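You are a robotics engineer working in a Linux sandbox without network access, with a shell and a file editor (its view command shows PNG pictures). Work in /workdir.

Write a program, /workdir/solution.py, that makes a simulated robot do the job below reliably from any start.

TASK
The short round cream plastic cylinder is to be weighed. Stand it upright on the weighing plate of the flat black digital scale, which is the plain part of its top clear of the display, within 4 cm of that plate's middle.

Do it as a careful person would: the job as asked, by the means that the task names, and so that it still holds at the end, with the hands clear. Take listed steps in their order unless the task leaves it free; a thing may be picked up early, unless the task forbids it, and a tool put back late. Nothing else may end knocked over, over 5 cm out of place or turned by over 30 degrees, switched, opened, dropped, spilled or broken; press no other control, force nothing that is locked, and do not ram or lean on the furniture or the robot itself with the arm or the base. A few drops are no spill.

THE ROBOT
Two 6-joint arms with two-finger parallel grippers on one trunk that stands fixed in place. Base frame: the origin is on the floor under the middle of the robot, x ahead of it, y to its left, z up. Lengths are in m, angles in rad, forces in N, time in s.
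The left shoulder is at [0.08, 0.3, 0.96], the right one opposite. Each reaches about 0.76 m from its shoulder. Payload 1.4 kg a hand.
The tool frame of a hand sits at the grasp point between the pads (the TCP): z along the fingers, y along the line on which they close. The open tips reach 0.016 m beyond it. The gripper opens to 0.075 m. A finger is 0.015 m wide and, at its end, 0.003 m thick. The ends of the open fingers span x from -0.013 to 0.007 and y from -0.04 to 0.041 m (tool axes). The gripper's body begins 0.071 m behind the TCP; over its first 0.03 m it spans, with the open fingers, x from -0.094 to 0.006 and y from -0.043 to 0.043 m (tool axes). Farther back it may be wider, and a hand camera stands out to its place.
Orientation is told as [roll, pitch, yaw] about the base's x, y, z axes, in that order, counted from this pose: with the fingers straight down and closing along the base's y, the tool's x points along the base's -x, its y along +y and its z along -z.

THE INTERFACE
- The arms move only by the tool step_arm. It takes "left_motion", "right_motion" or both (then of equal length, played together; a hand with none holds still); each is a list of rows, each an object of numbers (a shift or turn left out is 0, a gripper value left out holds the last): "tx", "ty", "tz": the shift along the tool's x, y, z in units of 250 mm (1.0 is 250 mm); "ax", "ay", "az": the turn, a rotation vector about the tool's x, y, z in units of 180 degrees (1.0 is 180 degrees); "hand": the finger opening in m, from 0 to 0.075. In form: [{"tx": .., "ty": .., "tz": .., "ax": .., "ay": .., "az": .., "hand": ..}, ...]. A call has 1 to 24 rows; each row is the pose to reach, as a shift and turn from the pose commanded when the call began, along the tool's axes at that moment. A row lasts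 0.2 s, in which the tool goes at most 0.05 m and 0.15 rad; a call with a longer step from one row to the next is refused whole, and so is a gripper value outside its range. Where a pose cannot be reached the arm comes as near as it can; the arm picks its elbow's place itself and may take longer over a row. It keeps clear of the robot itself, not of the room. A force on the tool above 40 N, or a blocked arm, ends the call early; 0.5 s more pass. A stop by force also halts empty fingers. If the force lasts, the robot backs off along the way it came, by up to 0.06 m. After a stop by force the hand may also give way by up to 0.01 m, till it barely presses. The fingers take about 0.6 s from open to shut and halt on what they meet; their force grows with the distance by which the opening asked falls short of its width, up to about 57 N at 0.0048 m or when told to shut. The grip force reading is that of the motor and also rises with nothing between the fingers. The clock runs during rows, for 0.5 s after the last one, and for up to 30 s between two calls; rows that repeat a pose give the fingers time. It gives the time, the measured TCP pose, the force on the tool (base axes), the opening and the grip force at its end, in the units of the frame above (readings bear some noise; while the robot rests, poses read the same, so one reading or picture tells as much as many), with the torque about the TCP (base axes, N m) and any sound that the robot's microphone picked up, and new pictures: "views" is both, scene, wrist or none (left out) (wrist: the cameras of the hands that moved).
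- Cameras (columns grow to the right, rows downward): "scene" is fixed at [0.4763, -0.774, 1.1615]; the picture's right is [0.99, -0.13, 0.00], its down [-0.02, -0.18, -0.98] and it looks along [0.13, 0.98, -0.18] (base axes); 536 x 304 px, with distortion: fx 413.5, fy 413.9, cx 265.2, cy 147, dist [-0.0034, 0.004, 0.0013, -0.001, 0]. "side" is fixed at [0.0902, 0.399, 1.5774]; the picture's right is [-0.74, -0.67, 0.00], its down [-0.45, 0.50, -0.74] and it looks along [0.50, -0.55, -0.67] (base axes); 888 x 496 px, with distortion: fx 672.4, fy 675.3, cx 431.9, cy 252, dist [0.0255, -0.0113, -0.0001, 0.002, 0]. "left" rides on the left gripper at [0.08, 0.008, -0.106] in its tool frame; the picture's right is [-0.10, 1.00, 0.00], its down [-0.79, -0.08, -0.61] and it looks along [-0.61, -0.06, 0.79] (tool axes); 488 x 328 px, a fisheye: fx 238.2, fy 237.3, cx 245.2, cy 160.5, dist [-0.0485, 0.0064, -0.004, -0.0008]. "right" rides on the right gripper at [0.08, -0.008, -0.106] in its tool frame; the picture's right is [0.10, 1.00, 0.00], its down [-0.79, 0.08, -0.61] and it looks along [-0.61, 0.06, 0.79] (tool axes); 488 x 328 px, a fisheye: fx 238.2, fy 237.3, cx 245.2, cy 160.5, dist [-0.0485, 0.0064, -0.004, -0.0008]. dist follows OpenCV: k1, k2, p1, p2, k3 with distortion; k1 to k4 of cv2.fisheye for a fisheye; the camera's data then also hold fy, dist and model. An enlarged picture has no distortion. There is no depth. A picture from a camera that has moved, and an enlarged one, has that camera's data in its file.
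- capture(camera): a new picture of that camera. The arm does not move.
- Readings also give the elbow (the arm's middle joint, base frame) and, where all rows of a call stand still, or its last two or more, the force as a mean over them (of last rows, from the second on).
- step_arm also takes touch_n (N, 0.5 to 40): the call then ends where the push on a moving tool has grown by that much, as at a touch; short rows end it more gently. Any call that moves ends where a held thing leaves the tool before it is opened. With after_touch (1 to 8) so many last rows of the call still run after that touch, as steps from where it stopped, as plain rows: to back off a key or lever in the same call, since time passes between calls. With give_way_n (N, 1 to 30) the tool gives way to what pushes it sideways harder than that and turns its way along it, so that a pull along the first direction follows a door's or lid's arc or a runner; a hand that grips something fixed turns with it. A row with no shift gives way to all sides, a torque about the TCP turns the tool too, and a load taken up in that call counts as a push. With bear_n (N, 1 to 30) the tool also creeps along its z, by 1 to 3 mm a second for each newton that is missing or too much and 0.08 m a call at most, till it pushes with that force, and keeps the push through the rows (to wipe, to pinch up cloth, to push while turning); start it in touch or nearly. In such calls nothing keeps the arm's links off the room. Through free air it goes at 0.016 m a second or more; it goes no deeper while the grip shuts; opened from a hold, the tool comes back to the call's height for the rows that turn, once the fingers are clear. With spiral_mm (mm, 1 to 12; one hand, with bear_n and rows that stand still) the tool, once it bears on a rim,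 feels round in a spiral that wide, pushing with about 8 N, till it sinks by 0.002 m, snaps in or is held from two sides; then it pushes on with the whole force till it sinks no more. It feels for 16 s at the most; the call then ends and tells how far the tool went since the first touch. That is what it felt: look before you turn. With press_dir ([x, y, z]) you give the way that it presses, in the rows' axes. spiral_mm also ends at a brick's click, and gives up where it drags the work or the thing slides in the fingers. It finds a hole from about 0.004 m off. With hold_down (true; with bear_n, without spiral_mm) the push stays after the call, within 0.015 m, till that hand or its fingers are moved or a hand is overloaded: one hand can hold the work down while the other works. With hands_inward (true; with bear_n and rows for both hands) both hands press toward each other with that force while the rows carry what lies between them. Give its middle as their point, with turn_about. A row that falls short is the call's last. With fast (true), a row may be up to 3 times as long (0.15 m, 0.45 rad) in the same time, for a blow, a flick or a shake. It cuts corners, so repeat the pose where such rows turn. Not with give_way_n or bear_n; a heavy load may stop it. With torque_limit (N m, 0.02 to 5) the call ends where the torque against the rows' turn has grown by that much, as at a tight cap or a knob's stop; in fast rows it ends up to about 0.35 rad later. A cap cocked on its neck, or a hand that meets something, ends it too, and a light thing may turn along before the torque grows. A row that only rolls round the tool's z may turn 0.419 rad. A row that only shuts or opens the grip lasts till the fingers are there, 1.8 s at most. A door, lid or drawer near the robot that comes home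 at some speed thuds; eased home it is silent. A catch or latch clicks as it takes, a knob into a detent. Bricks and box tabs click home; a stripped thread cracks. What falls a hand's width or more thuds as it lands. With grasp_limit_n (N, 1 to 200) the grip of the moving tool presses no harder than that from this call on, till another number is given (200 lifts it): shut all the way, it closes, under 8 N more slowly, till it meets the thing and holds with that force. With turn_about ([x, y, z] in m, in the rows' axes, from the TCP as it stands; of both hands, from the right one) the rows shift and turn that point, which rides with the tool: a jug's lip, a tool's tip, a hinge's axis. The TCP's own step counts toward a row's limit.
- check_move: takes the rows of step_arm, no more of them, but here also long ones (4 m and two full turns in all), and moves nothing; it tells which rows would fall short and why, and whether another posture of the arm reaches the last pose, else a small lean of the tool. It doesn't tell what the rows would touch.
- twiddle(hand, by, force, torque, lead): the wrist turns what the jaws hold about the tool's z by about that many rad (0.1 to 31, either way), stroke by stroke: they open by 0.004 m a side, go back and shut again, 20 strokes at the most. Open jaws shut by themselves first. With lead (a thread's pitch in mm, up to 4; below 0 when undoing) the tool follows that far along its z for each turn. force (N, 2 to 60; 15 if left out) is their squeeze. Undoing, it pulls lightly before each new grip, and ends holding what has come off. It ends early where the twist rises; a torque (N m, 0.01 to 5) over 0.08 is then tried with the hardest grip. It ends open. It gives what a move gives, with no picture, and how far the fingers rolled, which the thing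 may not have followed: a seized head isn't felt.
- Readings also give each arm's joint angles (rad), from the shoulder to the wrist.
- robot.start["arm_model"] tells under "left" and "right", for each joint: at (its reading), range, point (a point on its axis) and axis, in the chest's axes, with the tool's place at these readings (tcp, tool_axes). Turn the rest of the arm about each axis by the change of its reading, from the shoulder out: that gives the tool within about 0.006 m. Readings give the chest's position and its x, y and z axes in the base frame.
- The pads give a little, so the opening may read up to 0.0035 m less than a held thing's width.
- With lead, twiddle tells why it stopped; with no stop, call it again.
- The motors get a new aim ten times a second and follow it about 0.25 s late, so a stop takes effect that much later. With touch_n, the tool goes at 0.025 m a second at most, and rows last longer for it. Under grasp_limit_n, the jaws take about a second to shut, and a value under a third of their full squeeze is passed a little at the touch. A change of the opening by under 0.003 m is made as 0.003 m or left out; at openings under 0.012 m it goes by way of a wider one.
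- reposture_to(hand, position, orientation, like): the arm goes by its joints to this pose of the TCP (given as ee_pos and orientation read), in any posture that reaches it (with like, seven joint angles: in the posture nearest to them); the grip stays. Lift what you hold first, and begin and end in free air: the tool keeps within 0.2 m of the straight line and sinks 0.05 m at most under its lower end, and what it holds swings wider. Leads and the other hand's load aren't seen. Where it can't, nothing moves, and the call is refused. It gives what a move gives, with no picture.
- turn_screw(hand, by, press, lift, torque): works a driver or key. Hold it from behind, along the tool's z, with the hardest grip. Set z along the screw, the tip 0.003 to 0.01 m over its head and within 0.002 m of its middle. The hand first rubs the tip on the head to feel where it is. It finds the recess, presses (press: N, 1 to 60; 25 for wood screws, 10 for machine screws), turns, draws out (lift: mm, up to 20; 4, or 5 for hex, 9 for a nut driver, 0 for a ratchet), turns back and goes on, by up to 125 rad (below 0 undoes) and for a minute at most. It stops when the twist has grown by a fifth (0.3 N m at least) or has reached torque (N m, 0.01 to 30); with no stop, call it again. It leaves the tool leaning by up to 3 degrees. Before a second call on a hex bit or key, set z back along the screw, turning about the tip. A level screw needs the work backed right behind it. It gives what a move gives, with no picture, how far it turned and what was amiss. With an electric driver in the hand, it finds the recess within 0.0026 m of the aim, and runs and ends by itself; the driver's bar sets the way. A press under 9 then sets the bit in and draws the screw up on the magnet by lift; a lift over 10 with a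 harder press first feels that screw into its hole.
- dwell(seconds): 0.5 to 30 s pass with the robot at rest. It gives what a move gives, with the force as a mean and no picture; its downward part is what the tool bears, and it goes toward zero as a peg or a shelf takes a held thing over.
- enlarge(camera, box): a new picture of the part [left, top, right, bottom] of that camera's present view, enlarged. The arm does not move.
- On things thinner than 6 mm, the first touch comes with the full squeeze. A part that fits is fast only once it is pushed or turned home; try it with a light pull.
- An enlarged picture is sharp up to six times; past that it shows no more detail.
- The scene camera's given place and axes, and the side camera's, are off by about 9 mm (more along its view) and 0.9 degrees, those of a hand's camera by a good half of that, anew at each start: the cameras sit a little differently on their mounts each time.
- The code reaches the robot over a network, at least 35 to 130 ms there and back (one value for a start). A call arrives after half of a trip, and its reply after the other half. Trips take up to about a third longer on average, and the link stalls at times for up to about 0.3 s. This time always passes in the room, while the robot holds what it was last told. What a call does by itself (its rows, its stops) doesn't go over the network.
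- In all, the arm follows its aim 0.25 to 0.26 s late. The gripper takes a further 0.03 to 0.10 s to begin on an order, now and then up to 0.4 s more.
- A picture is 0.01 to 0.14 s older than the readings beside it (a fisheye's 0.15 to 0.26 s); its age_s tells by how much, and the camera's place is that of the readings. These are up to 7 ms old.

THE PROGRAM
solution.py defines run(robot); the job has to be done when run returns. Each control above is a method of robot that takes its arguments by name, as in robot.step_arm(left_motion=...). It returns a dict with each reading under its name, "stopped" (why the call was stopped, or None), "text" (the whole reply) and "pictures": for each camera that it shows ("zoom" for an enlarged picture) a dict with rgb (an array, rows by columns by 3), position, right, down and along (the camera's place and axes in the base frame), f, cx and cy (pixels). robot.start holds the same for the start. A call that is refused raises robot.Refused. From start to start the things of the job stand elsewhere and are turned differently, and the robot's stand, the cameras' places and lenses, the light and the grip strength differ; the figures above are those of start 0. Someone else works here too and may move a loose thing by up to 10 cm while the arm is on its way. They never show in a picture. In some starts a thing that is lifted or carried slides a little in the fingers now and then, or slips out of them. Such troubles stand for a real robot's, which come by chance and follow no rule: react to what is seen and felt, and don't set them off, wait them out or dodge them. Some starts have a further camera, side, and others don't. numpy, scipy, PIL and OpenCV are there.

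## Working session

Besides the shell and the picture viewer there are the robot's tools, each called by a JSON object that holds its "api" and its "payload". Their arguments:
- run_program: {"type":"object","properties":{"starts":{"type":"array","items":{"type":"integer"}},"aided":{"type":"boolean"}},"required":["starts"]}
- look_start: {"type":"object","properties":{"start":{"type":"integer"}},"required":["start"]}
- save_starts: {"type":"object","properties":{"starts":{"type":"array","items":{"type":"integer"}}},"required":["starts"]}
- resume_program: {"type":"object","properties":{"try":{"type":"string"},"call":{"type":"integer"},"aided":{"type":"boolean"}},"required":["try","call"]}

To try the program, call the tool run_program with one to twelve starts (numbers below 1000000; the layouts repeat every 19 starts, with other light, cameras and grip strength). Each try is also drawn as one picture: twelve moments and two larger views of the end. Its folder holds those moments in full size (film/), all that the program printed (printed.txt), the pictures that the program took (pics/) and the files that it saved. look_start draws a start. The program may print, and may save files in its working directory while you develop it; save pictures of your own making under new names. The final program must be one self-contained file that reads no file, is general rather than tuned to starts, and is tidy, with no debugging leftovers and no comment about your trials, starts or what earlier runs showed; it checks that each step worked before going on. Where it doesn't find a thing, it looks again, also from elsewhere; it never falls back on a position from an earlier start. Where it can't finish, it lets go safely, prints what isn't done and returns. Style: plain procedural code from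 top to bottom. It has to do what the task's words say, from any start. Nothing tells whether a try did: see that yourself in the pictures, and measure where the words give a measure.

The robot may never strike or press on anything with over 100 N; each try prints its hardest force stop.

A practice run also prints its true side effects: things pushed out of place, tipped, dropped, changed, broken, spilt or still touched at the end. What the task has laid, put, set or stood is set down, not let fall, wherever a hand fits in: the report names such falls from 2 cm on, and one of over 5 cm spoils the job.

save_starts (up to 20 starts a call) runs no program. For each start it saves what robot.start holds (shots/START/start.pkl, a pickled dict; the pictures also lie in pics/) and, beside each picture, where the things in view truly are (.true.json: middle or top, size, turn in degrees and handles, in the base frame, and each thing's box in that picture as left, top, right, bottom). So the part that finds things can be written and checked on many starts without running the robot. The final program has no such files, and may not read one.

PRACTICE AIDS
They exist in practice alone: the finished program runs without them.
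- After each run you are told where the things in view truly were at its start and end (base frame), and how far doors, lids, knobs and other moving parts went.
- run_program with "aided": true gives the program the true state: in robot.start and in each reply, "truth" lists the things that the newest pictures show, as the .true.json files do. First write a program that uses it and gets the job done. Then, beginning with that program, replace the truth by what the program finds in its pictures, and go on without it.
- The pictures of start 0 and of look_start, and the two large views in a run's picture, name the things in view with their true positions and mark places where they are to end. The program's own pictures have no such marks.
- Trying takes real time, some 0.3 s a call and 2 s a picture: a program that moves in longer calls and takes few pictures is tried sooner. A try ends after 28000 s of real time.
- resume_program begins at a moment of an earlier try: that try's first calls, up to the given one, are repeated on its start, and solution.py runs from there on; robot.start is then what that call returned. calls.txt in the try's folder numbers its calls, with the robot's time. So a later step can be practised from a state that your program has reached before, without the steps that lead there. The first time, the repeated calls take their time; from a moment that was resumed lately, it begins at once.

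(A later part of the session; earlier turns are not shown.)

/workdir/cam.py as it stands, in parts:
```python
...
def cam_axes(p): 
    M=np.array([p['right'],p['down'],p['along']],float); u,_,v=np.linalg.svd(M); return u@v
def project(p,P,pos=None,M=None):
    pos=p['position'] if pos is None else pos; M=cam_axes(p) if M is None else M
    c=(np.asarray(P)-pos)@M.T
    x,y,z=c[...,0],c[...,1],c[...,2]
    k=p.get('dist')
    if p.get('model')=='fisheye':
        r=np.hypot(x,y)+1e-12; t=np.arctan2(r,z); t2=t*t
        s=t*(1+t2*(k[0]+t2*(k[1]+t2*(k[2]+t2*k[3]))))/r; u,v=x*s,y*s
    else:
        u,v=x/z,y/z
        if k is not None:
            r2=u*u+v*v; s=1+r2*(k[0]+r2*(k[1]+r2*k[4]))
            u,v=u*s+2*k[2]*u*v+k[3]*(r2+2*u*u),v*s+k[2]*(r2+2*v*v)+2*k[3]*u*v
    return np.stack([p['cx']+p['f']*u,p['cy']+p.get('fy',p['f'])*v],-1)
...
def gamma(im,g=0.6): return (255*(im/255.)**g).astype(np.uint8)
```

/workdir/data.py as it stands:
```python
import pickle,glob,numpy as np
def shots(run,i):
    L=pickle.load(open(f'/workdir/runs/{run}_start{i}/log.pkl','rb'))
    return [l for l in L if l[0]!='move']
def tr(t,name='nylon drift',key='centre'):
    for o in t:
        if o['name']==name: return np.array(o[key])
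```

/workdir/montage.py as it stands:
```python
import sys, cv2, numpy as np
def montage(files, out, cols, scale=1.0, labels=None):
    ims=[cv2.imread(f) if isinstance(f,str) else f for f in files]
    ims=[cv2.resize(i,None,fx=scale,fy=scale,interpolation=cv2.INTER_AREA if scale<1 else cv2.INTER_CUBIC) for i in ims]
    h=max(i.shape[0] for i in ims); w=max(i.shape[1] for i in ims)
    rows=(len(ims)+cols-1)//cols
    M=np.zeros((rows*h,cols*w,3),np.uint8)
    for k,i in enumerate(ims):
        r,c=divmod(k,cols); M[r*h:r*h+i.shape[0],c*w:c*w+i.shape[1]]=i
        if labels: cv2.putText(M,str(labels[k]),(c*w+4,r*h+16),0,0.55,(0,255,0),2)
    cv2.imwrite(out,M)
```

View /workdir/v/a.png

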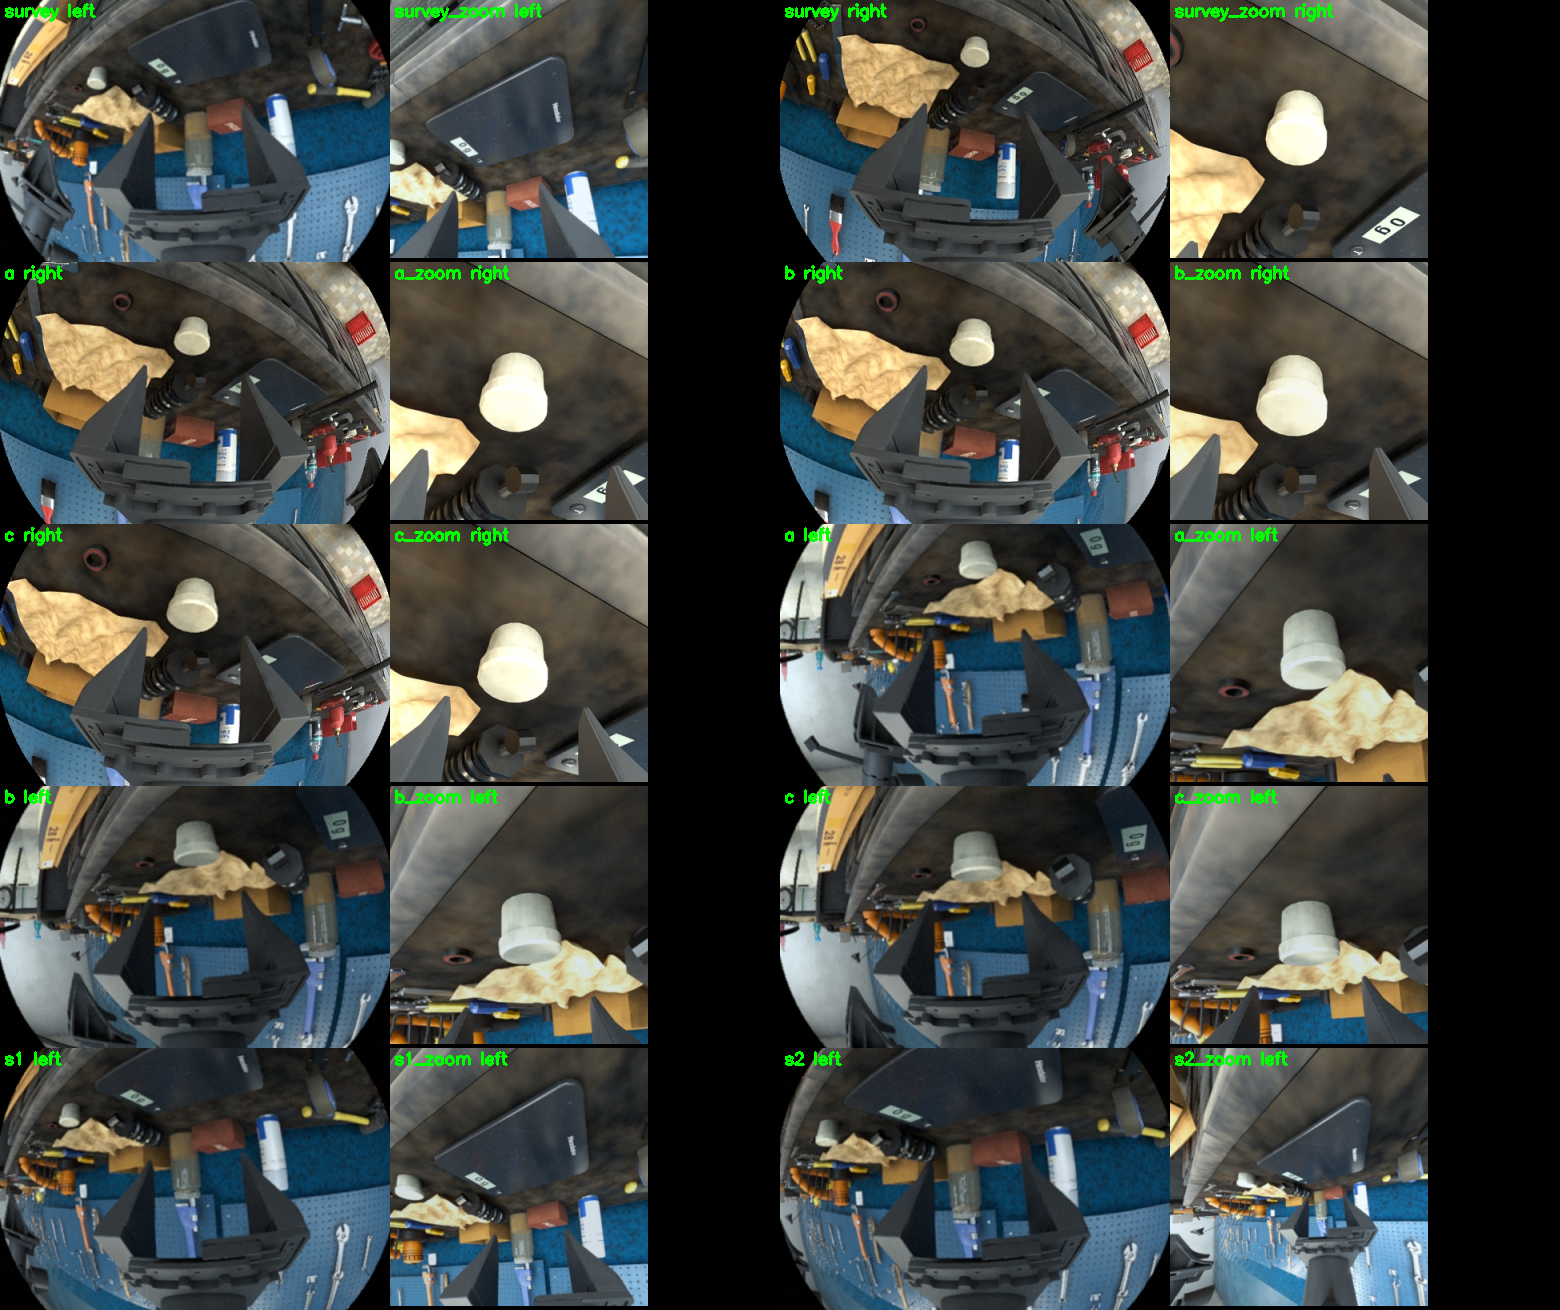

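```bash
cd /workdir; cat > fit.py <<'E'
import numpy as np, cv2
from cam import *
HEAD_R,BODY_R,HEIGHT,HEAD_H=0.022,0.020,0.034,0.010
UP=np.array([0,0,1.])
def unit(v): return v/np.linalg.norm(v,axis=-1,keepdims=True)
def rays(p,px):
    px=np.asarray(px,float); uv=(px-[p['cx'],p['cy']])/[p['f'],p.get('fy',p['f'])]
    if p.get('model')=='fisheye':
        k=p['dist']; d=np.linalg.norm(uv,axis=-1,keepdims=True)+1e-9; t=d
        for _ in range(8): t=np.minimum(d/(1+t*t*(k[0]+t*t*(k[1]+t*t*(k[2]+t*t*k[3])))),1.5)
        c=np.concatenate([uv/d*np.sin(t),np.cos(t)],-1)
    else: c=np.concatenate([uv,np.ones_like(uv[...,:1])],-1)
    return unit(c@cam_axes(p))
def sample(im,q):
    s=q.shape[:-1]; q=q.reshape(-1,2).astype(np.float32); n=len(q)
    q=np.resize(q,((n+999)//1000,1000,2))
    return cv2.remap(im,q[...,0],q[...,1],cv2.INTER_LINEAR,borderMode=cv2.BORDER_REPLICATE).reshape(-1)[:n].reshape(s)
def creaminess(rgb,blur):
    im=cv2.GaussianBlur(rgb.astype(np.float32),(0,0),blur)
    return im.min(2)-0.6*(im.max(2)-im.min(2))
def outline(C,eye,axis=UP,grow=0.,prof=None):
    HR,BR,H,HH,CH=prof or (HEAD_R,BODY_R,HEIGHT,HEAD_H,0.0008)
    v=eye-C; up=v@axis; flat=v-up[:,None]*axis; d=np.linalg.norm(flat,axis=1); u=flat/d[:,None]; w=np.cross(axis,u)
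    a=np.arccos(np.minimum(BR/d,1))[:,None]
    s=np.linspace(-1,1,14)[None]; one=np.ones_like(a)
    side=np.array([-1,1,-1,1,-1,1,-1,1,-1,1,-1,1])[None]
    t_top=np.where((up>H/2)[:,None],np.pi+s*(np.pi-a),s*a)
    t=np.concatenate([s*a,t_top,side*a],1)
    r=np.r_[np.full(14,BR-CH),np.full(14,HR-CH),np.full(8,BR),np.full(4,HR)]
    z=np.r_[np.full(14,0),np.full(14,H),np.repeat([.003,.007,.011,.015,H-HH+.002,H-.003],2)]-H/2
    rad=np.cos(t)[...,None]*u[:,None]+np.sin(t)[...,None]*w[:,None]
    P=C[:,None]+r[:,None]*rad+z[:,None]*axis
    tang=np.concatenate([np.cross(axis,rad[:,:28]),np.broadcast_to(axis,rad[:,28:].shape)],1)
    n=unit(np.cross(tang,P-eye)); n*=np.sign(np.sum(n*(P-C[:,None]),-1))[...,None]
    return P,n
def edge_score(p,im,C,gap,axis=UP,prof=None):
    P,n=outline(C,p['position'],axis,prof=prof)
    a=sample(im,project(p,P-gap*n)); b=sample(im,project(p,P+gap*n))
    d=(a-b)/(np.abs(np.median(a,1,keepdims=True))+25)
    return np.mean(d/(np.abs(d)+0.25),1)
def refine(p,C,steps=(.004,.002,.001,.0005,.00025),axis=UP,prof=None):
    eye=p['position']
    g=np.stack(np.meshgrid(*[np.arange(-3,4)]*3),-1).reshape(-1,3)
    for st in steps:
        rho=np.linalg.norm(C-eye); e=(C-eye)/rho; s=unit(np.cross(e,UP)); B=np.array([s,np.cross(e,s),e*rho/.03])
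        px=np.linalg.norm(project(p,C+s*1e-3)-project(p,C))*1e3
        im=creaminess(p['rgb'],max(.7,.6*st*px))
        H=C+st*(g*[1,1,.6])@B
        sc=edge_score(p,im,H,max(st,1/px),axis,prof); C=H[sc.argmax()]
    return C,edge_score(p,im,C[None],max(.0012,1.5/px),axis,prof)[0]
def search(p,zmid=0.877,n=4):
    h,w=p['rgb'].shape[:2]; im=creaminess(p['rgb'],1.2); eye=p['position']
    px=np.stack(np.meshgrid(np.arange(4,w-4,3),np.arange(4,h-4,3)),-1).reshape(-1,2)
    px=px[im[px[:,1],px[:,0]]>45]
    e=rays(p,px); H=[]
    for k in(.72,.85,1,1.17,1.38):
        rho=k*(zmid-eye[2])/np.minimum(e[:,2],-1e-3); ok=(rho>.09)&(rho<.7)
        H.append(eye+e[ok]*rho[ok,None])
    H=np.concatenate(H); sc=edge_score(p,im,H,.004); out=[]
    E=unit(H-eye)
    for _ in range(n):
        k=sc.argmax(); out.append(refine(p,H[k],(.002,.001))); sc=np.where(np.linalg.norm(E-E[k],axis=1)<.035/np.linalg.norm(H[k]-eye),-1,sc)
    return sorted(out,key=lambda o:-o[1])
def draw(p,C,im=None,col=(0,0,255),axis=UP,prof=None):
    im=p['rgb'][...,::-1].copy() if im is None else im
    for q in project(p,outline(C[None],p['position'],axis,prof=prof)[0][0]): cv2.circle(im,(int(round(q[0]*8)),int(round(q[1]*8))),8,col,-1,cv2.LINE_AA,3)
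    return im
E
cat > t1.py <<'E'
from fit import *
from data import *
from montage import *
import time
np.set_printoptions(precision=3,suppress=True,linewidth=200)
ims=[];R={}
for i in (0,1,4,6,8,14,17,18):
    S=shots('004',i)[2:]
    for a,z in zip(S[::2],S[1::2]):
        T=tr(a[4]); t=time.time(); c=search(a[3]); t=time.time()-t
        s=f'{i} {a[0]} {a[1][0]} '+' | '.join(f'{(C-T)*1e3//1} {s:.2f}' for C,s in c[:2])
        if a[0] in 'abc' or (a[0]=='survey' and a[1]=='right'):
            C,sc=refine(z[3],c[0][0]); s+=f' zoom {(C-T)*1e3//1} {sc:.2f}'; R[i,a[0],a[1]]=(C,sc,T,a[2],z[3])
            if i in(0,17) : ims.append(draw(z[3],C)[94:394,94:394])
        if i in (0,4,14,17): print(s,'%.1f'%t)
pickle.dump(R,open('fits.pkl','wb'))
montage(ims,'v/a.png',5,1)
E
python3 t1.py
```

```text
0 survey l [  8. -17.   4.] 0.65 | [485. 110.  40.] 0.63 0.4
0 survey r [ -7.  -7. -18.] 0.68 | [ 70. 630.  16.] 0.61 zoom [ -3.  -4. -25.] 0.68 0.4
0 a r [ -2.  -7. -22.] 0.69 | [556. 207. -64.] 0.61 zoom [  0.  -6. -25.] 0.71 0.6
0 b r [  2.  -5. -18.] 0.68 | [502. 375. -82.] 0.64 zoom [  5.  -4. -21.] 0.71 0.5
0 c r [  5.  -5. -16.] 0.68 | [222. 162.  42.] 0.54 zoom [  6.  -3. -19.] 0.71 0.7
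0 a l [  4. -19.   5.] 0.67 | [214.  90. -62.] 0.58 zoom [  7. -21.   3.] 0.67 0.3
0 b l [  5. -17.   4.] 0.65 | [239. 224. -41.] 0.55 zoom [  7. -19.   3.] 0.67 0.4
0 c l [  8. -19.   6.] 0.64 | [-159. -205.  -16.] 0.51 zoom [  6. -16.   4.] 0.67 0.4
0 s1 l [363. 299.  30.] 0.63 | [  8. -11.   7.] 0.62 0.3
0 s2 l [384. 301.  22.] 0.59 | [379. 581.  38.] 0.57 0.3
4 survey l [ -3. -14.  -7.] 0.66 | [497.  45.  43.] 0.55 0.3
4 survey r [ 8. 10. 23.] 0.69 | [ 78. 573.  14.] 0.50 zoom [17. 14. 14.] 0.65 0.4
4 a r [ 7.  9. 14.] 0.69 | [162. 151.   7.] 0.47 zoom [ 7. 10. 14.] 0.61 0.5
4 b r [ 3. 40. 15.] 0.67 | [ 95. 172.  31.] 0.47 zoom [-3. 21. 23.] 0.28 0.5
4 c r [5. 8. 9.] 0.61 | [169. 239.   0.] 0.53 zoom [6. 8. 9.] 0.38 0.5
4 a l [  0. -17.   6.] 0.61 | [161. 125. -29.] 0.52 zoom [  0. -18.   8.] 0.55 0.3
4 b l [ -1. -19.   7.] 0.60 | [234. 128. -43.] 0.57 zoom [ -2. -17.   9.] 0.55 0.3
4 c l [ -2. -18.   8.] 0.54 | [254. 139. -28.] 0.54 zoom [ -5. -14.  11.] 0.40 0.3
4 s1 l [-3. -1. -7.] 0.62 | [369. 347.  36.] 0.62 0.2
4 s2 l [ -3. -13. -11.] 0.60 | [453. 338.  24.] 0.57 0.2
14 survey l [ -5.   0. -20.] 0.64 | [546. 135. -37.] 0.62 0.4
14 survey r [ 2.  5. -1.] 0.70 | [-261.  401. -116.] 0.53 zoom [ 4.  6. -3.] 0.71 0.4
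14 a r [-1.  1.  1.] 0.70 | [ 60. 541.   6.] 0.56 zoom [ 3.  4. -3.] 0.68 0.5
14 b r [1. 0. 3.] 0.68 | [ 75. 577.   3.] 0.56 zoom [3. 2. 0.] 0.69 0.6
14 c r [ 2. -1.  0.] 0.68 | [ 98. 659. -14.] 0.54 zoom [4. 0. 0.] 0.69 0.6
14 a l [ 10.   2. -18.] 0.66 | [-267. -209.  -21.] 0.54 zoom [ 14.   0. -21.] 0.67 0.3
14 b l [ 153. -309.    0.] 0.66 | [ 16.   0. -18.] 0.64 zoom [ 151. -304.    0.] 0.55 0.3
14 c l [ 201. -391.  -17.] 0.64 | [ 16.   0. -15.] 0.58 zoom [ 148. -292.  -11.] 0.48 0.4
14 s1 l [  5.  10. -12.] 0.59 | [427. 342. -30.] 0.57 0.2
14 s2 l [386. 337. -14.] 0.62 | [ -2.  -8. -17.] 0.58 0.3
17 survey l [ 4. -8. 17.] 0.70 | [386. 283.  61.] 0.59 0.3
17 survey r [ -8. -12.   1.] 0.67 | [ 14. 476.  74.] 0.55 zoom [-2. -6. -7.] 0.65 0.4
17 a r [-4. -6. -2.] 0.67 | [113. 544. -23.] 0.58 zoom [-2. -5. -4.] 0.68 0.5
17 b r [-4. -5.  0.] 0.68 | [164. 133. -15.] 0.49 zoom [-3. -3. -3.] 0.68 0.6
17 c r [-5. -3. -1.] 0.66 | [514. 393. -16.] 0.57 zoom [-4. -3. -1.] 0.68 0.5
17 a l [  4. -19.  18.] 0.68 | [245.  82. -33.] 0.65 zoom [  6. -21.  16.] 0.68 0.4
17 b l [  3. -19.  16.] 0.68 | [255.  92. -29.] 0.65 zoom [  3. -20.  15.] 0.69 0.4
17 c l [  1. -20.  15.] 0.68 | [307.  95. -32.] 0.60 zoom [  2. -20.  14.] 0.69 0.5
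17 s1 l [ 7. -1.  9.] 0.66 | [378. 296.  62.] 0.58 0.3
17 s2 l [18. -9. 30.] 0.53 | [ 177. -290.   20.] 0.52 0.3
```

View /workdir/v/a.png

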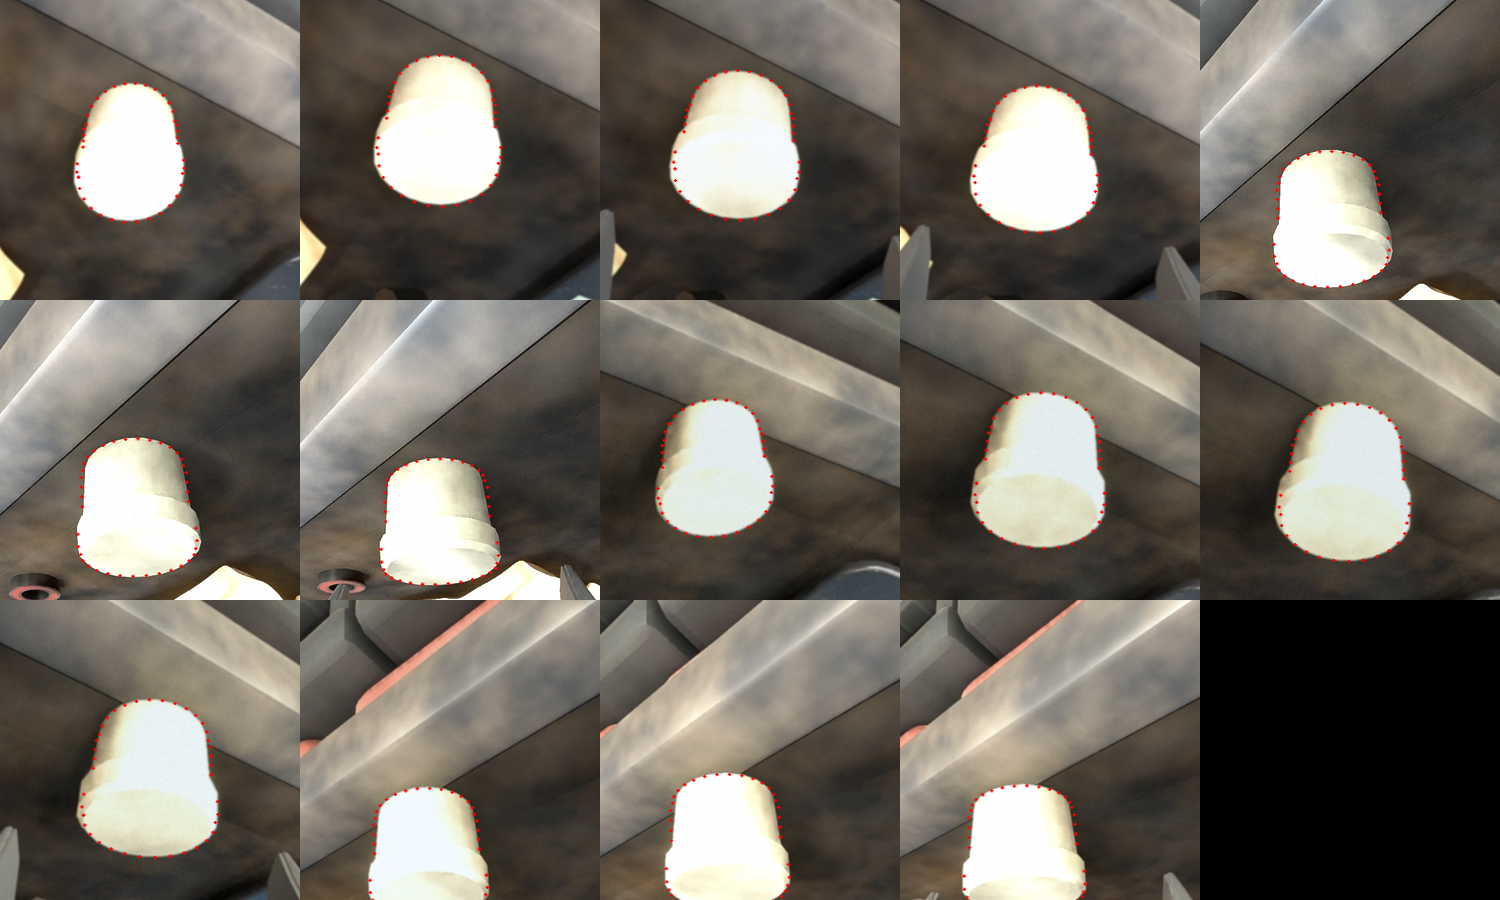

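```bash
cd /workdir; cat > t2.py <<'E'
from fit import *
import pickle
from scipy.optimize import least_squares
from scipy.ndimage import gaussian_filter1d
R=pickle.load(open('fits.pkl','rb'))
np.set_printoptions(precision=2,suppress=True,linewidth=200)
# edge points -> free fit of profile and tilt
def prof_pts(C,eye,axis,q):
    BR,H,cb,ct=q
    v=eye-C; up=v@axis; flat=v-up*axis; d=np.linalg.norm(flat); u=flat/d; w=np.cross(axis,u)
    a=np.arccos(BR/d); s=np.linspace(-1,1,14)*.85
    t=np.r_[s*a,np.pi+s*(np.pi-a),np.tile([-a,a],6)]
    r=np.r_[np.full(14,BR-cb),np.full(14,.022-ct),np.full(8,BR),np.full(4,.022)]
    z=np.r_[np.zeros(14),np.full(14,H),np.repeat([.003,.006,.009,.012,.027,.030],2)]-.017
    rad=np.cos(t)[:,None]*u+np.sin(t)[:,None]*w
    P=C+r[:,None]*rad+z[:,None]*axis
    tang=np.r_[np.cross(axis,rad[:28]),np.tile(axis,(12,1))]
    n=unit(np.cross(tang,P-eye)); n*=np.sign(np.sum(n*(P-C),-1))[:,None]
    return P,n
items=[(k,v) for k,v in R.items() if v[1]>.66 and k[1]!='survey']
q=np.array([.0195,.034,0,0]); X=[np.r_[v[0],0,0] for k,v in items]
for it in range(3):
    obs=[]
    for x,(k,v) in zip(X,items):
        p=v[4]; im=creaminess(p['rgb'],.8); P,n=prof_pts(x[:3],p['position'],unit(np.r_[x[3:],1]),q)
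        o=np.linspace(-.002,.002,81); pr=sample(im,project(p,P[:,None]+o[:,None]*n[:,None]))
        g=-gaussian_filter1d(pr,3,axis=1,order=1); obs.append((P+o[g.argmax(1)][:,None]*n))
    def res(x,q,p,E):
        P,n=prof_pts(x[:3],p['position'],unit(np.r_[x[3:],1]),q)
        e=unit(E-p['position']); Pe=p['position']+e*np.linalg.norm(P-p['position'],axis=1)[:,None]
        return np.r_[np.sum((Pe-P)*n,1)*1e3,x[3:]*2]
    def allres(y):
        qq=np.r_[y[0],.034,y[1:3]]
        return np.concatenate([res(y[3+5*j:8+5*j],qq,items[j][1][4],obs[j]) for j in range(len(items))])
    f=least_squares(allres,np.r_[q[0],q[2:],np.ravel(X)],loss='soft_l1',f_scale=.2,x_scale='jac',max_nfev=8)
    q=np.r_[f.x[0],.034,f.x[1:3]]; X=f.x[3:].reshape(-1,5); print(q*1e3,np.sqrt(np.mean(f.fun**2)))
print(f.fun.reshape(len(items),-1).mean(0))
for x,(k,v) in list(zip(X,items))[:22]: print(k,(x[:3]-v[2])*1e3,np.degrees(x[3:]),(np.linalg.norm(x[:3]-v[4]['position'])-np.linalg.norm(v[0]-v[4]['position']))*1e3//.1/10)
E
time python3 t2.py; python3 -c "
from data import *
from montage import *
ims=[]
for i in (0,1,6):
  for h in ('left','right'):
    S=[l for l in shots('004',i) if l[1]==h and 'zoom' not in l[0]][:3]
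    G=[]
    for l in S:
        g=np.log(cv2.GaussianBlur(l[3]['rgb'].astype(np.float32),(0,0),1)+10)
        G.append(np.sqrt((cv2.Sobel(g,-1,1,0)**2+cv2.Sobel(g,-1,0,1)**2).sum(2)))
    if h=='left': ims.append((255*(S[2][3]['rgb'][110:290,80:410,::-1]/255)**.6).astype(np.uint8))
    ims.append(cv2.cvtColor(np.clip(np.median(G,0)*150,0,255).astype(np.uint8)[110:290,80:410],cv2.COLOR_GRAY2BGR))
montage(ims,'v/a.png',3,1.6)
"
```

```text
[19.08 34.    0.99  0.66] 0.209583596527467
[18.73 34.    0.97  1.12] 0.19337320824736826
[18.73 34.    0.94  1.18] 0.18601204254657955
[ 0.08  0.05  0.02 -0.01 -0.03 -0.06 -0.06 -0.06 -0.03 -0.06 -0.03 -0.02  0.03  0.13  0.33 -0.04 -0.13 -0.08 -0.02  0.03  0.04  0.03  0.03 -0.02 -0.1  -0.13 -0.03  0.28 -0.38 -0.39 -0.12 -0.13  0.13
  0.12  0.4   0.37  0.02  0.06 -0.01  0.05  0.09  0.02]
(0, 'a', 'right') [ -1.65  -6.48 -21.82] [6.07 1.44] -3.5
(0, 'b', 'right') [  2.91  -5.12 -17.8 ] [5.44 1.34] -4.1
(0, 'c', 'right') [  4.04  -4.12 -16.21] [5.51 1.31] -3.6
(0, 'a', 'left') [  4.53 -16.79   5.71] [-0.5   1.48] -5.5
(0, 'b', 'left') [  5.02 -14.76   5.05] [-0.82  1.56] -4.5
(0, 'c', 'left') [  5.21 -14.     5.08] [-1.03  1.73] -2.6
(1, 'a', 'right') [ -2.16  -5.13 -10.79] [ 4.76 -0.29] -7.5
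(1, 'b', 'right') [-0.75 -4.9  -8.45] [ 4.73 -0.31] -5.7
(1, 'c', 'right') [-0.13 -3.55 -7.51] [ 3.47 -0.55] -5.6
(6, 'a', 'right') [ -4.66 -10.15  -5.94] [ 2.26 -1.1 ] -7.5
(6, 'a', 'left') [-4.71  8.46 -8.52] [ 1.04 -0.03] -7.3
(8, 'a', 'right') [ -1.24 -14.15  -6.11] [7.25 3.55] -5.9
(8, 'b', 'right') [  0.99 -13.71  -3.97] [7.06 3.51] -4.5
(8, 'c', 'right') [  2.65 -12.87  -2.7 ] [6.32 3.55] -4.0
(14, 'a', 'right') [-0.7   2.59  2.22] [ 4.53 -0.24] -6.7
(14, 'b', 'right') [0.26 0.56 3.47] [ 3.98 -0.65] -5.0
(14, 'c', 'right') [ 0.58 -0.97  3.3 ] [ 3.48 -0.82] -5.2
(14, 'a', 'left') [  9.42   5.6  -16.93] [ 4.08 -1.75] -8.0
(17, 'a', 'right') [-5.91 -7.25  0.23] [2.7  1.05] -6.3
(17, 'b', 'right') [-6.77 -5.31  1.04] [2.9 0.9] -5.9
(17, 'c', 'right') [-6.46 -4.65  1.72] [2.18 0.61] -4.7
(17, 'a', 'left') [  4.11 -18.13  17.75] [-2.26  0.67] -3.8
real	0m11.559s
user	0m13.604s
sys	0m0.112s
```

View /workdir/v/a.png

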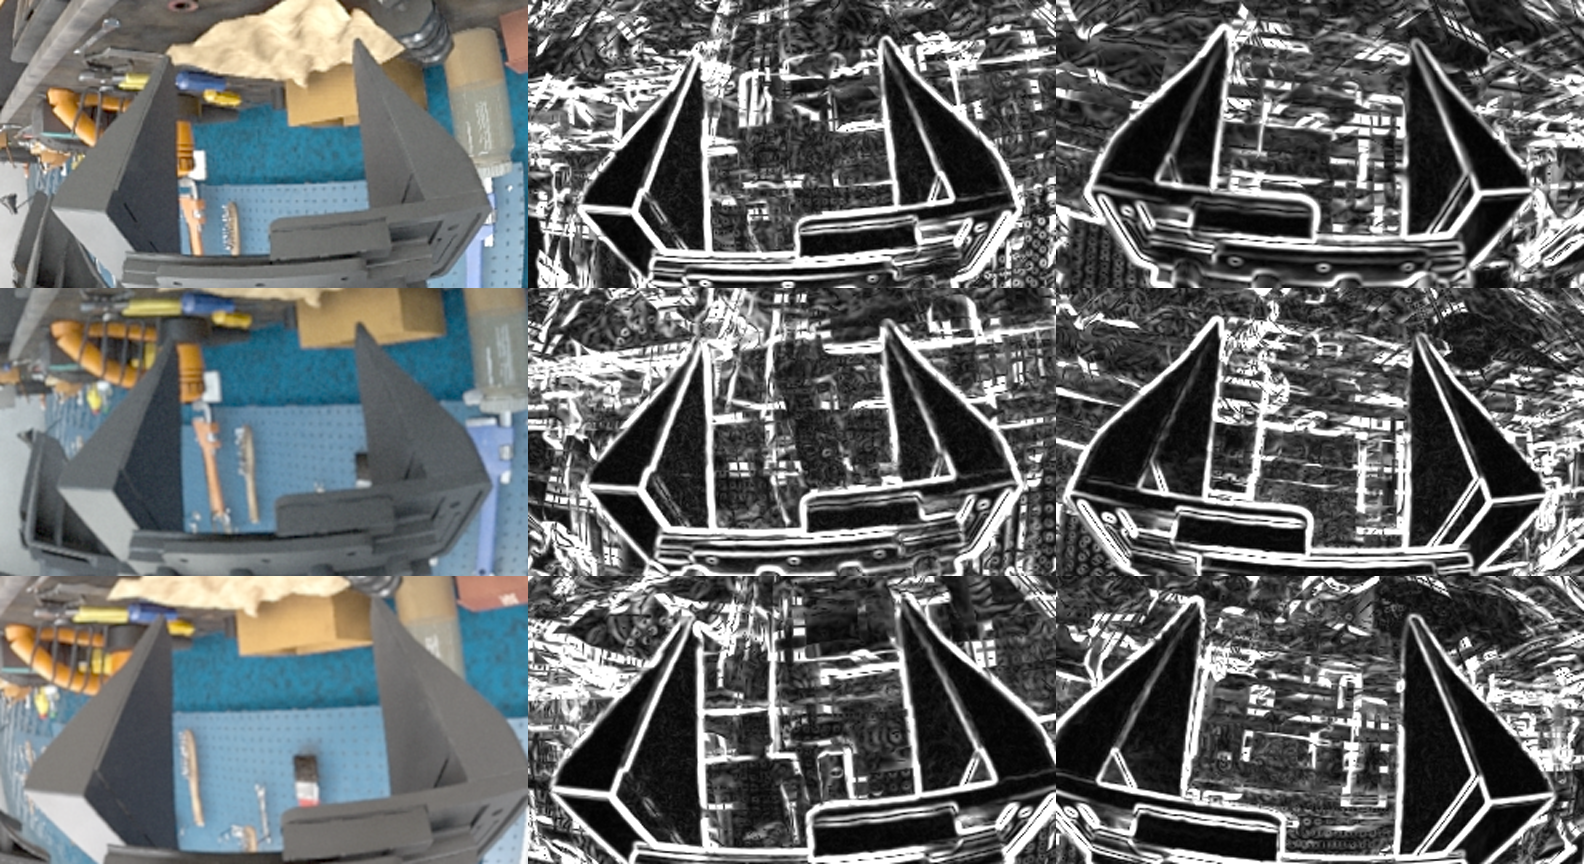

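```bash
cd /workdir; cat > t3.py <<'E'
from fit import *
from data import *
from montage import *
from scipy.ndimage import gaussian_filter1d
np.set_printoptions(precision=1,suppress=True,linewidth=200)
R0=np.diag([-1.,1,-1])
def pose(r,h): return np.array(r[h+'_ee_pos']), Rot.from_euler('xyz',r[h+'_orientation']).as_matrix()@R0
def toolcam(l):
    p=dict(l[3]); t,A=pose(l[2],l[1]); p['position']=A.T@(p['position']-t)
    for k in('right','down','along'): p[k]=A.T@p[k]
    return p
sets=[]
for i in (0,1,4,6,8,14,17,18):
  for h in ('left','right'):
    S=[l for l in shots('004',i) if l[1]==h and 'zoom' not in l[0]]
    G=[]
    for l in S:
        g=np.log(cv2.GaussianBlur(l[3]['rgb'].astype(np.float32),(0,0),1)+10)
        G.append(np.stack([cv2.Sobel(g,-1,1,0),cv2.Sobel(g,-1,0,1)],-1))
    m=np.mean([np.minimum(np.sqrt((g**2).sum((2,3))),3) for g in G],0).astype(np.float32)
    sets.append((i,h,toolcam(S[1]),m,S))
print([ (s[2]['position']*1e3) for s in sets[:4]])
p=sets[0][2]
def bp(px,ax,val):
    e=rays(p,px); return (p['position']+e*(val-p['position'][ax])/e[ax])*1e3
for px in ((185,145.6),(188,180),(192.5,263)): print('inL',bp(px,1,-.0375))
for px in ((303.8,135),(306,180),(309,230)): print('inR',bp(px,1,.0375))
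for px in ((185,145.6),(149,191),(112.5,240)): print('outL',bp(px,0,.0065))
for px in ((303.8,135),(340,180),(380,222)): print('outR',bp(px,0,.0065))
ZI=np.array([.013,.006,-.004,-.014,-.024,-.034]); ZO=np.array([.013,.006,-.004,-.014,-.024,-.034])
def model(q):
    zs=np.linspace(.013,-.034,16); out=[];N=[]
    for s in(-1,1):
        out.append(np.c_[np.interp(-zs,-ZI,q[:6]),np.full(16,s*.0375),zs])
        out.append(np.c_[np.full(16,.0065),s*np.interp(-zs,-ZO,q[6:]),zs])
    return np.array(out)
q=np.r_[-.006,-.011,-.018,-.026,-.035,-.045, .040,.043,.046,.050,.054,.058]
def proj(p,q,x): return project(p,model(q),p['position']+x[:3],cam_axes(p)@Rot.from_rotvec(x[3:]).as_matrix().T)
X=[]
g=np.stack(np.meshgrid(*[np.arange(-14,15,2)*1e-3]*3),-1).reshape(-1,3)
for s in sets:
    sc=sample(cv2.GaussianBlur(s[3],(0,0),2),project(s[2],model(q).reshape(-1,3)[None]-g[:,None])).mean(1); X.append(np.r_[g[sc.argmax()],0,0,0])
for it,L in enumerate((7,5,3,3)):
    obs=[]
    for x,s in zip(X,sets):
        P=proj(s[2],q,x); t=unit(np.gradient(P,axis=1)); n=t[...,::-1]*[1,-1]; o=np.linspace(-L,L,41)
        pr=gaussian_filter1d(sample(s[3],P[:,:,None]+o[:,None]*n[:,:,None]),2,axis=2); obs.append((P+o[pr.argmax(2)][...,None]*n,n))
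    def res(y):
        xs=y[12:].reshape(-1,6)
        return np.concatenate([np.r_[((proj(s[2],y[:12],x)-E)*n).sum(-1).ravel(),x[:3]/.004*1.5,x[3:]/.006*1.5] for x,s,(E,n) in zip(xs,sets,obs)])
    f=least_squares(res,np.r_[q,np.ravel(X)],loss='soft_l1',f_scale=1,x_scale='jac',max_nfev=10)
    q=f.x[:12]; X=f.x[12:].reshape(-1,6); print(q*1e3,np.median(abs(f.fun)))
for x,s in zip(X,sets): print(s[:2],x[:3]*1e3,np.degrees(x[3:]))
print(X.mean(0)*1e3,X.std(0)*1e3); print(f.fun.reshape(16,-1).mean(0)[:64].reshape(4,16))
ims=[]
for x,s in list(zip(X,sets))[:6]:
    im=cv2.resize(gamma(s[4][2][3]['rgb'])[...,::-1],None,fx=2,fy=2)
    for a in proj(s[2],q,x).reshape(-1,2): cv2.circle(im,tuple(np.int32(np.round(a*2+.5))),1,(0,0,255),-1)
    ims.append(im[230:530,210:770])
montage(ims,'v/a.png',3,1)
pickle.dump({s[:2]:x for x,s in zip(X,sets)},open('mounts.pkl','wb'))
E
time python3 t3.py
```

```text
[array([  80. ,    7.5, -106. ]), array([  79.5,   -7.9, -105.6]), array([  78. ,    8.1, -104.3]), array([  80.2,   -8. , -106. ])]
inL [  3.8 -37.5  12. ]
inL [-13.6 -37.5  -0.4]
inL [-46.6 -37.5 -40.6]
inR [-3.4 37.5 24.2]
inR [-29.8  37.5   9.2]
inR [-54.4  37.5 -15.1]
outL [  6.5 -35.9   7.8]
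outL [  6.5 -47.4 -29.6]
outL [  6.5 -57.4 -59.9]
outR [ 6.5 33.9  8.8]
outR [  6.5  43.5 -31. ]
outR [  6.5  53.9 -57.7]
[-12.1 -18.5 -25.9 -31.8 -36.9 -44.1  39.5  40.8  42.2  45.1  49.6  53.8] 0.33057835607928465
[-12.5 -18.5 -25.4 -30.9 -36.7 -43.9  39.   40.4  41.9  43.8  48.1  52.4] 0.29515617116613624
[-11.1 -17.6 -24.9 -30.3 -36.2 -43.   38.4  40.1  41.7  43.4  47.5  51.8] 0.25625796625344427
[-11.1 -17.4 -24.9 -30.2 -36.4 -42.9  36.8  40.2  41.5  43.2  47.3  51.6] 0.2688340992897448
(0, 'left') [ 4.2  2.1 -6. ] [-0.2 -0.   0. ]
(0, 'right') [  1.5  -0.3 -11.7] [-0.2 -0.1 -0. ]
(1, 'left') [  5.3   0.1 -10.2] [-0.1  0.1  0. ]
(1, 'right') [-3.1  1.  -0.4] [-0.   0.1 -0. ]
(4, 'left') [-1.3  2.6 -3.1] [-0.1 -0.1  0. ]
(4, 'right') [-9.5 -2.6  1.6] [-0.3  0.   0.2]
(6, 'left') [-10.   -1.7   6.6] [0. 0. 0.]
(6, 'right') [-9.4  6.9  6.7] [ 0.   0.  -0.1]
(8, 'left') [-2.3  0.6 -4.1] [-0.  -0.1 -0. ]
(8, 'right') [-1.4  4.6  4.8] [-0.6  0.  -0.1]
(14, 'left') [-0.1 -0.2 -3.1] [-0.4 -0.1  0.1]
(14, 'right') [-1.  -0.2  5.3] [-0.1 -0.  -0. ]
(17, 'left') [2.3 3.2 1.8] [-0.2  0.1 -0. ]
(17, 'right') [-10.1   2.1   6.3] [ 0.2  0.1 -0.2]
(18, 'left') [1.  3.9 0.9] [-1.2 -0.1  0.1]
(18, 'right') [-0.3 -0.9 -6.7] [ 0.   0.  -0.1]
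[-2.2  1.3 -0.7 -3.6 -0.1 -0. ] [4.9 2.4 5.8 5.6 1.1 1.2]
[[ 0.1  0.1  0.   0.1  0.   0.  -0.2 -0.2  0.2  0.2  0.1 -0.1 -0.2  0.2  0.3  0.2]
 [-0.4  0.9  0.  -0.3 -0.3 -0.2  0.1 -0.1 -0.1 -0.1 -0.2 -0.  -0.1 -0.1 -0.1 -0.1]
 [ 0.1  0.4  0.   0.3  0.1  0.6  0.   0.3  0.1  0.1  0.2  0.2 -0.1 -0.1 -0.2  0.9]
 [ 0.7 -1.2 -0.   0.2  0.  -0.2 -0.3 -0.2 -0.2 -0.   0.1 -0.1 -0.2 -0.3 -0.7 -0.2]]
real	0m4.944s
user	0m7.035s
sys	0m0.163s
```

View /workdir/v/a.png

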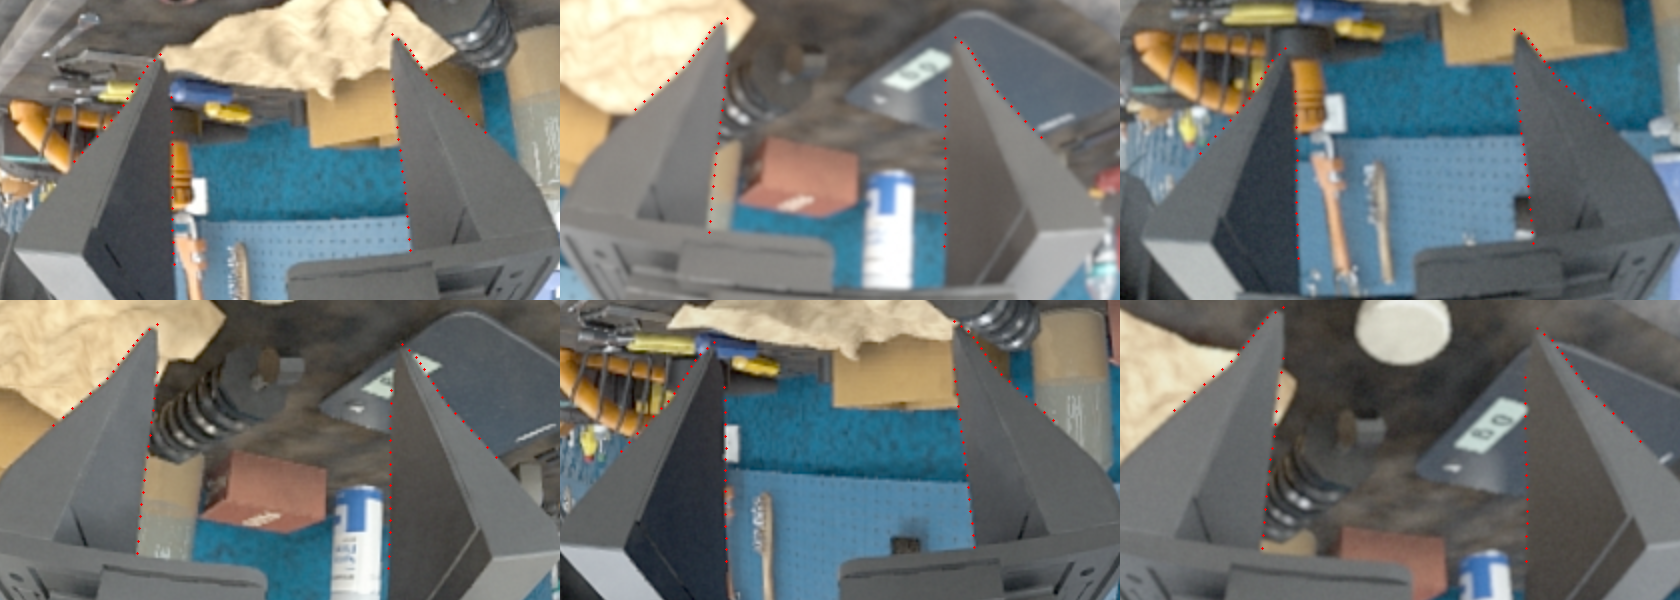

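```bash
cd /workdir; cat > t4.py <<'E'
from fit import *
from data import *
np.set_printoptions(precision=1,suppress=True,linewidth=200,floatmode='fixed')
R0=np.diag([-1.,1,-1])
def pose(r,h): return np.array(r[h+'_ee_pos']), Rot.from_euler('xyz',r[h+'_orientation']).as_matrix()@R0
for i in (1,18):
    for l in pickle.load(open(f'runs/004_start{i}/log.pkl','rb')):
        if l[0]=='move':
            p,A=pose(l[2],l[1])
            if l[1]=='left': print(i,l[1],l[3][0]*1e3,(p-l[3][0])*1e3,np.degrees(Rot.from_matrix(A@l[3][1].T).as_rotvec()),l[2][l[1]+'_force'],l[2][l[1]+'_joint angles'][3])
R=pickle.load(open('fits.pkl','rb')); M=pickle.load(open('mounts.pkl','rb'))
for i in (0,1,6,8,14,17,18):
  for h in ('right','left'):
    s=''
    for t in 'abc':
        C,sc,T,r,p=R[i,t,h]; A=pose(r,h)[1]
        C=p['position']+(C-p['position'])*.972
        if sc>.55: s+=f' {t} {(C+A@M[i,h][:3]-T)*1e3}'
    print(i,h,s)
E
python3 t4.py
```

```text
Traceback (most recent call last):
  File "/workdir/t4.py", line 10, in <module>
    if l[1]=='left': print(i,l[1],l[3][0]*1e3,(p-l[3][0])*1e3,np.degrees(Rot.from_matrix(A@l[3][1].T).as_rotvec()),l[2][l[1]+'_force'],l[2][l[1]+'_joint angles'][3])
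                                  ~~~~~~~^~~~
TypeError: can't multiply sequence by non-int of type 'float'
```

```bash
cd /workdir; sed -i 's/l\[3\]\[0\]\*1e3/np.array(l[3][0])*1e3/' t4.py; python3 t4.py
```

```text
1 left [ 390.0  300.0 1000.0] [-0.7  0.2 -6.6] [ 0.4  0.8 -0.1] [-1.2, 0.0, -3.4] 1.379
1 left [ 511.1  135.8 1030.0] [-2.4  0.2 10.9] [-0.8 -0.7  0.5] [2.3, -1.2, 1.7] 1.075
1 left [ 460.0  300.0 1030.0] [ 5.7 -1.9 -3.5] [ 0.1  0.3 -0.2] [-1.5, -0.2, -2.8] 1.155
1 left [ 443.9  -20.4 1020.0] [-7.2  4.6 -0.8] [ 0.5  0.3 -0.0] [-5.2, 4.1, -3.0] 1.532
1 left [515.9 -80.6 975.0] [ 2.7 -3.2  8.9] [-0.7 -1.0 -0.0] [-10.4, 7.3, -3.2] 1.038
1 left [ 542.8 -103.0  945.0] [-0.5  0.9 -1.3] [ 0.1 -0.1  0.2] [-0.2, 1.4, 0.0] 0.855
1 left [ 554.3 -112.6  922.0] [ 1.2 -1.3  1.9] [-0.0 -0.0 -0.1] [-12.7, 10.5, -3.5] 0.712
1 left [ 500.6  -67.7 1000.0] [ 5.5 -3.9 -7.6] [ 0.1  0.2 -0.2] [5.1, -3.8, 0.6] 1.091
1 left [ 543.9  142.7 1020.0] [-2.6  2.3 -2.2] [0.4 0.5 0.2] [8.8, -2.0, 1.9] 1.464
1 left [601.0 124.2 960.0] [-4.8  2.5  5.1] [-0.0  0.5 -0.0] [-11.6, 3.0, -2.0] 1.319
18 left [ 390.0  300.0 1000.0] [ 1.2 -1.0 -4.9] [-0.3  0.9 -0.1] [6.1, -0.2, 2.2] 1.361
18 left [ 511.1  135.8 1030.0] [-4.2  2.3  7.7] [ 0.1 -0.8  0.5] [1.2, 0.1, 1.6] 1.105
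18 left [ 460.0  300.0 1030.0] [ 5.2 -0.5 -3.3] [ 0.2  0.0 -0.2] [-4.2, -1.0, -3.4] 1.171
18 left [ 471.5   16.0 1020.0] [-3.5  0.0  6.9] [-0.4 -0.4  0.1] [-3.9, 3.1, 0.4] 1.614
18 left [562.0 -46.5 975.0] [ 0.6 -0.4 -4.3] [-0.2 -0.1  0.1] [-10.8, 6.4, -3.9] 1.103
18 left [590.9 -66.4 945.0] [-0.7  0.7  0.3] [0.2 0.1 0.0] [-13.7, 9.0, -3.1] 0.852
18 left [603.2 -74.9 922.0] [ 0.6 -0.8  0.1] [0.3 0.1 0.1] [-9.3, 6.6, -1.3] 0.719
18 left [ 545.6  -35.1 1000.0] [ 3.5 -2.6 -3.6] [ 0.3  0.2 -0.1] [4.9, -4.2, 1.5] 1.114
18 left [ 593.3  140.9 1020.0] [-0.6  2.6 -4.4] [-0.0  0.4 -0.4] [3.0, -2.2, 1.0] 1.312
18 left [650.8 123.7 960.0] [-4.7  2.9  7.0] [-0.0  0.2 -0.3] [-10.6, 3.6, -3.2] 1.096
0 right  a [-8.8 -9.4 -8.3] b [-3.0 -7.4 -5.6] c [-1.8 -6.5 -4.4]
0 left  a [ -0.3 -10.1   8.7] b [ 0.3 -8.3  7.7] c [-0.0 -6.4  8.3]
1 right  a [ 0.4 -2.9 -9.3] b [ 1.5 -2.5 -6.8] c [ 2.6 -1.2 -6.1]
1 left  a [ 5.7  2.0 -1.8] c [ 6.4 -2.7  0.4]
6 right  a [ 3.8  1.4 -6.3]
6 left  a [ 3.7  0.7 -5.3] b [ 5.3  0.2 -1.9]
8 right  a [-0.1 -9.1 -9.4] b [ 1.7 -8.8 -7.0] c [ 3.7 -7.8 -6.0]
8 left  a [ -1.2 -10.5  11.6]
14 right  a [ 2.1  3.5 -1.8] b [ 2.7  1.2 -0.5] c [ 3.8 -0.1 -1.2]
14 left  a [  7.9   6.6 -15.0] b [ 141.7 -289.9    4.9]
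17 right  a [ 3.6  0.3 -0.0] b [3.5 2.5 0.4] c [3.3 3.2 1.2]
17 left  a [  3.7 -13.9  16.9] b [  1.4 -13.0  14.9] c [  0.8 -13.2  13.4]
18 right  a [ 6.4 10.6 15.8] b [ 5.8  7.8 16.8] c [ 4.4  6.1 16.5]
18 left 
```

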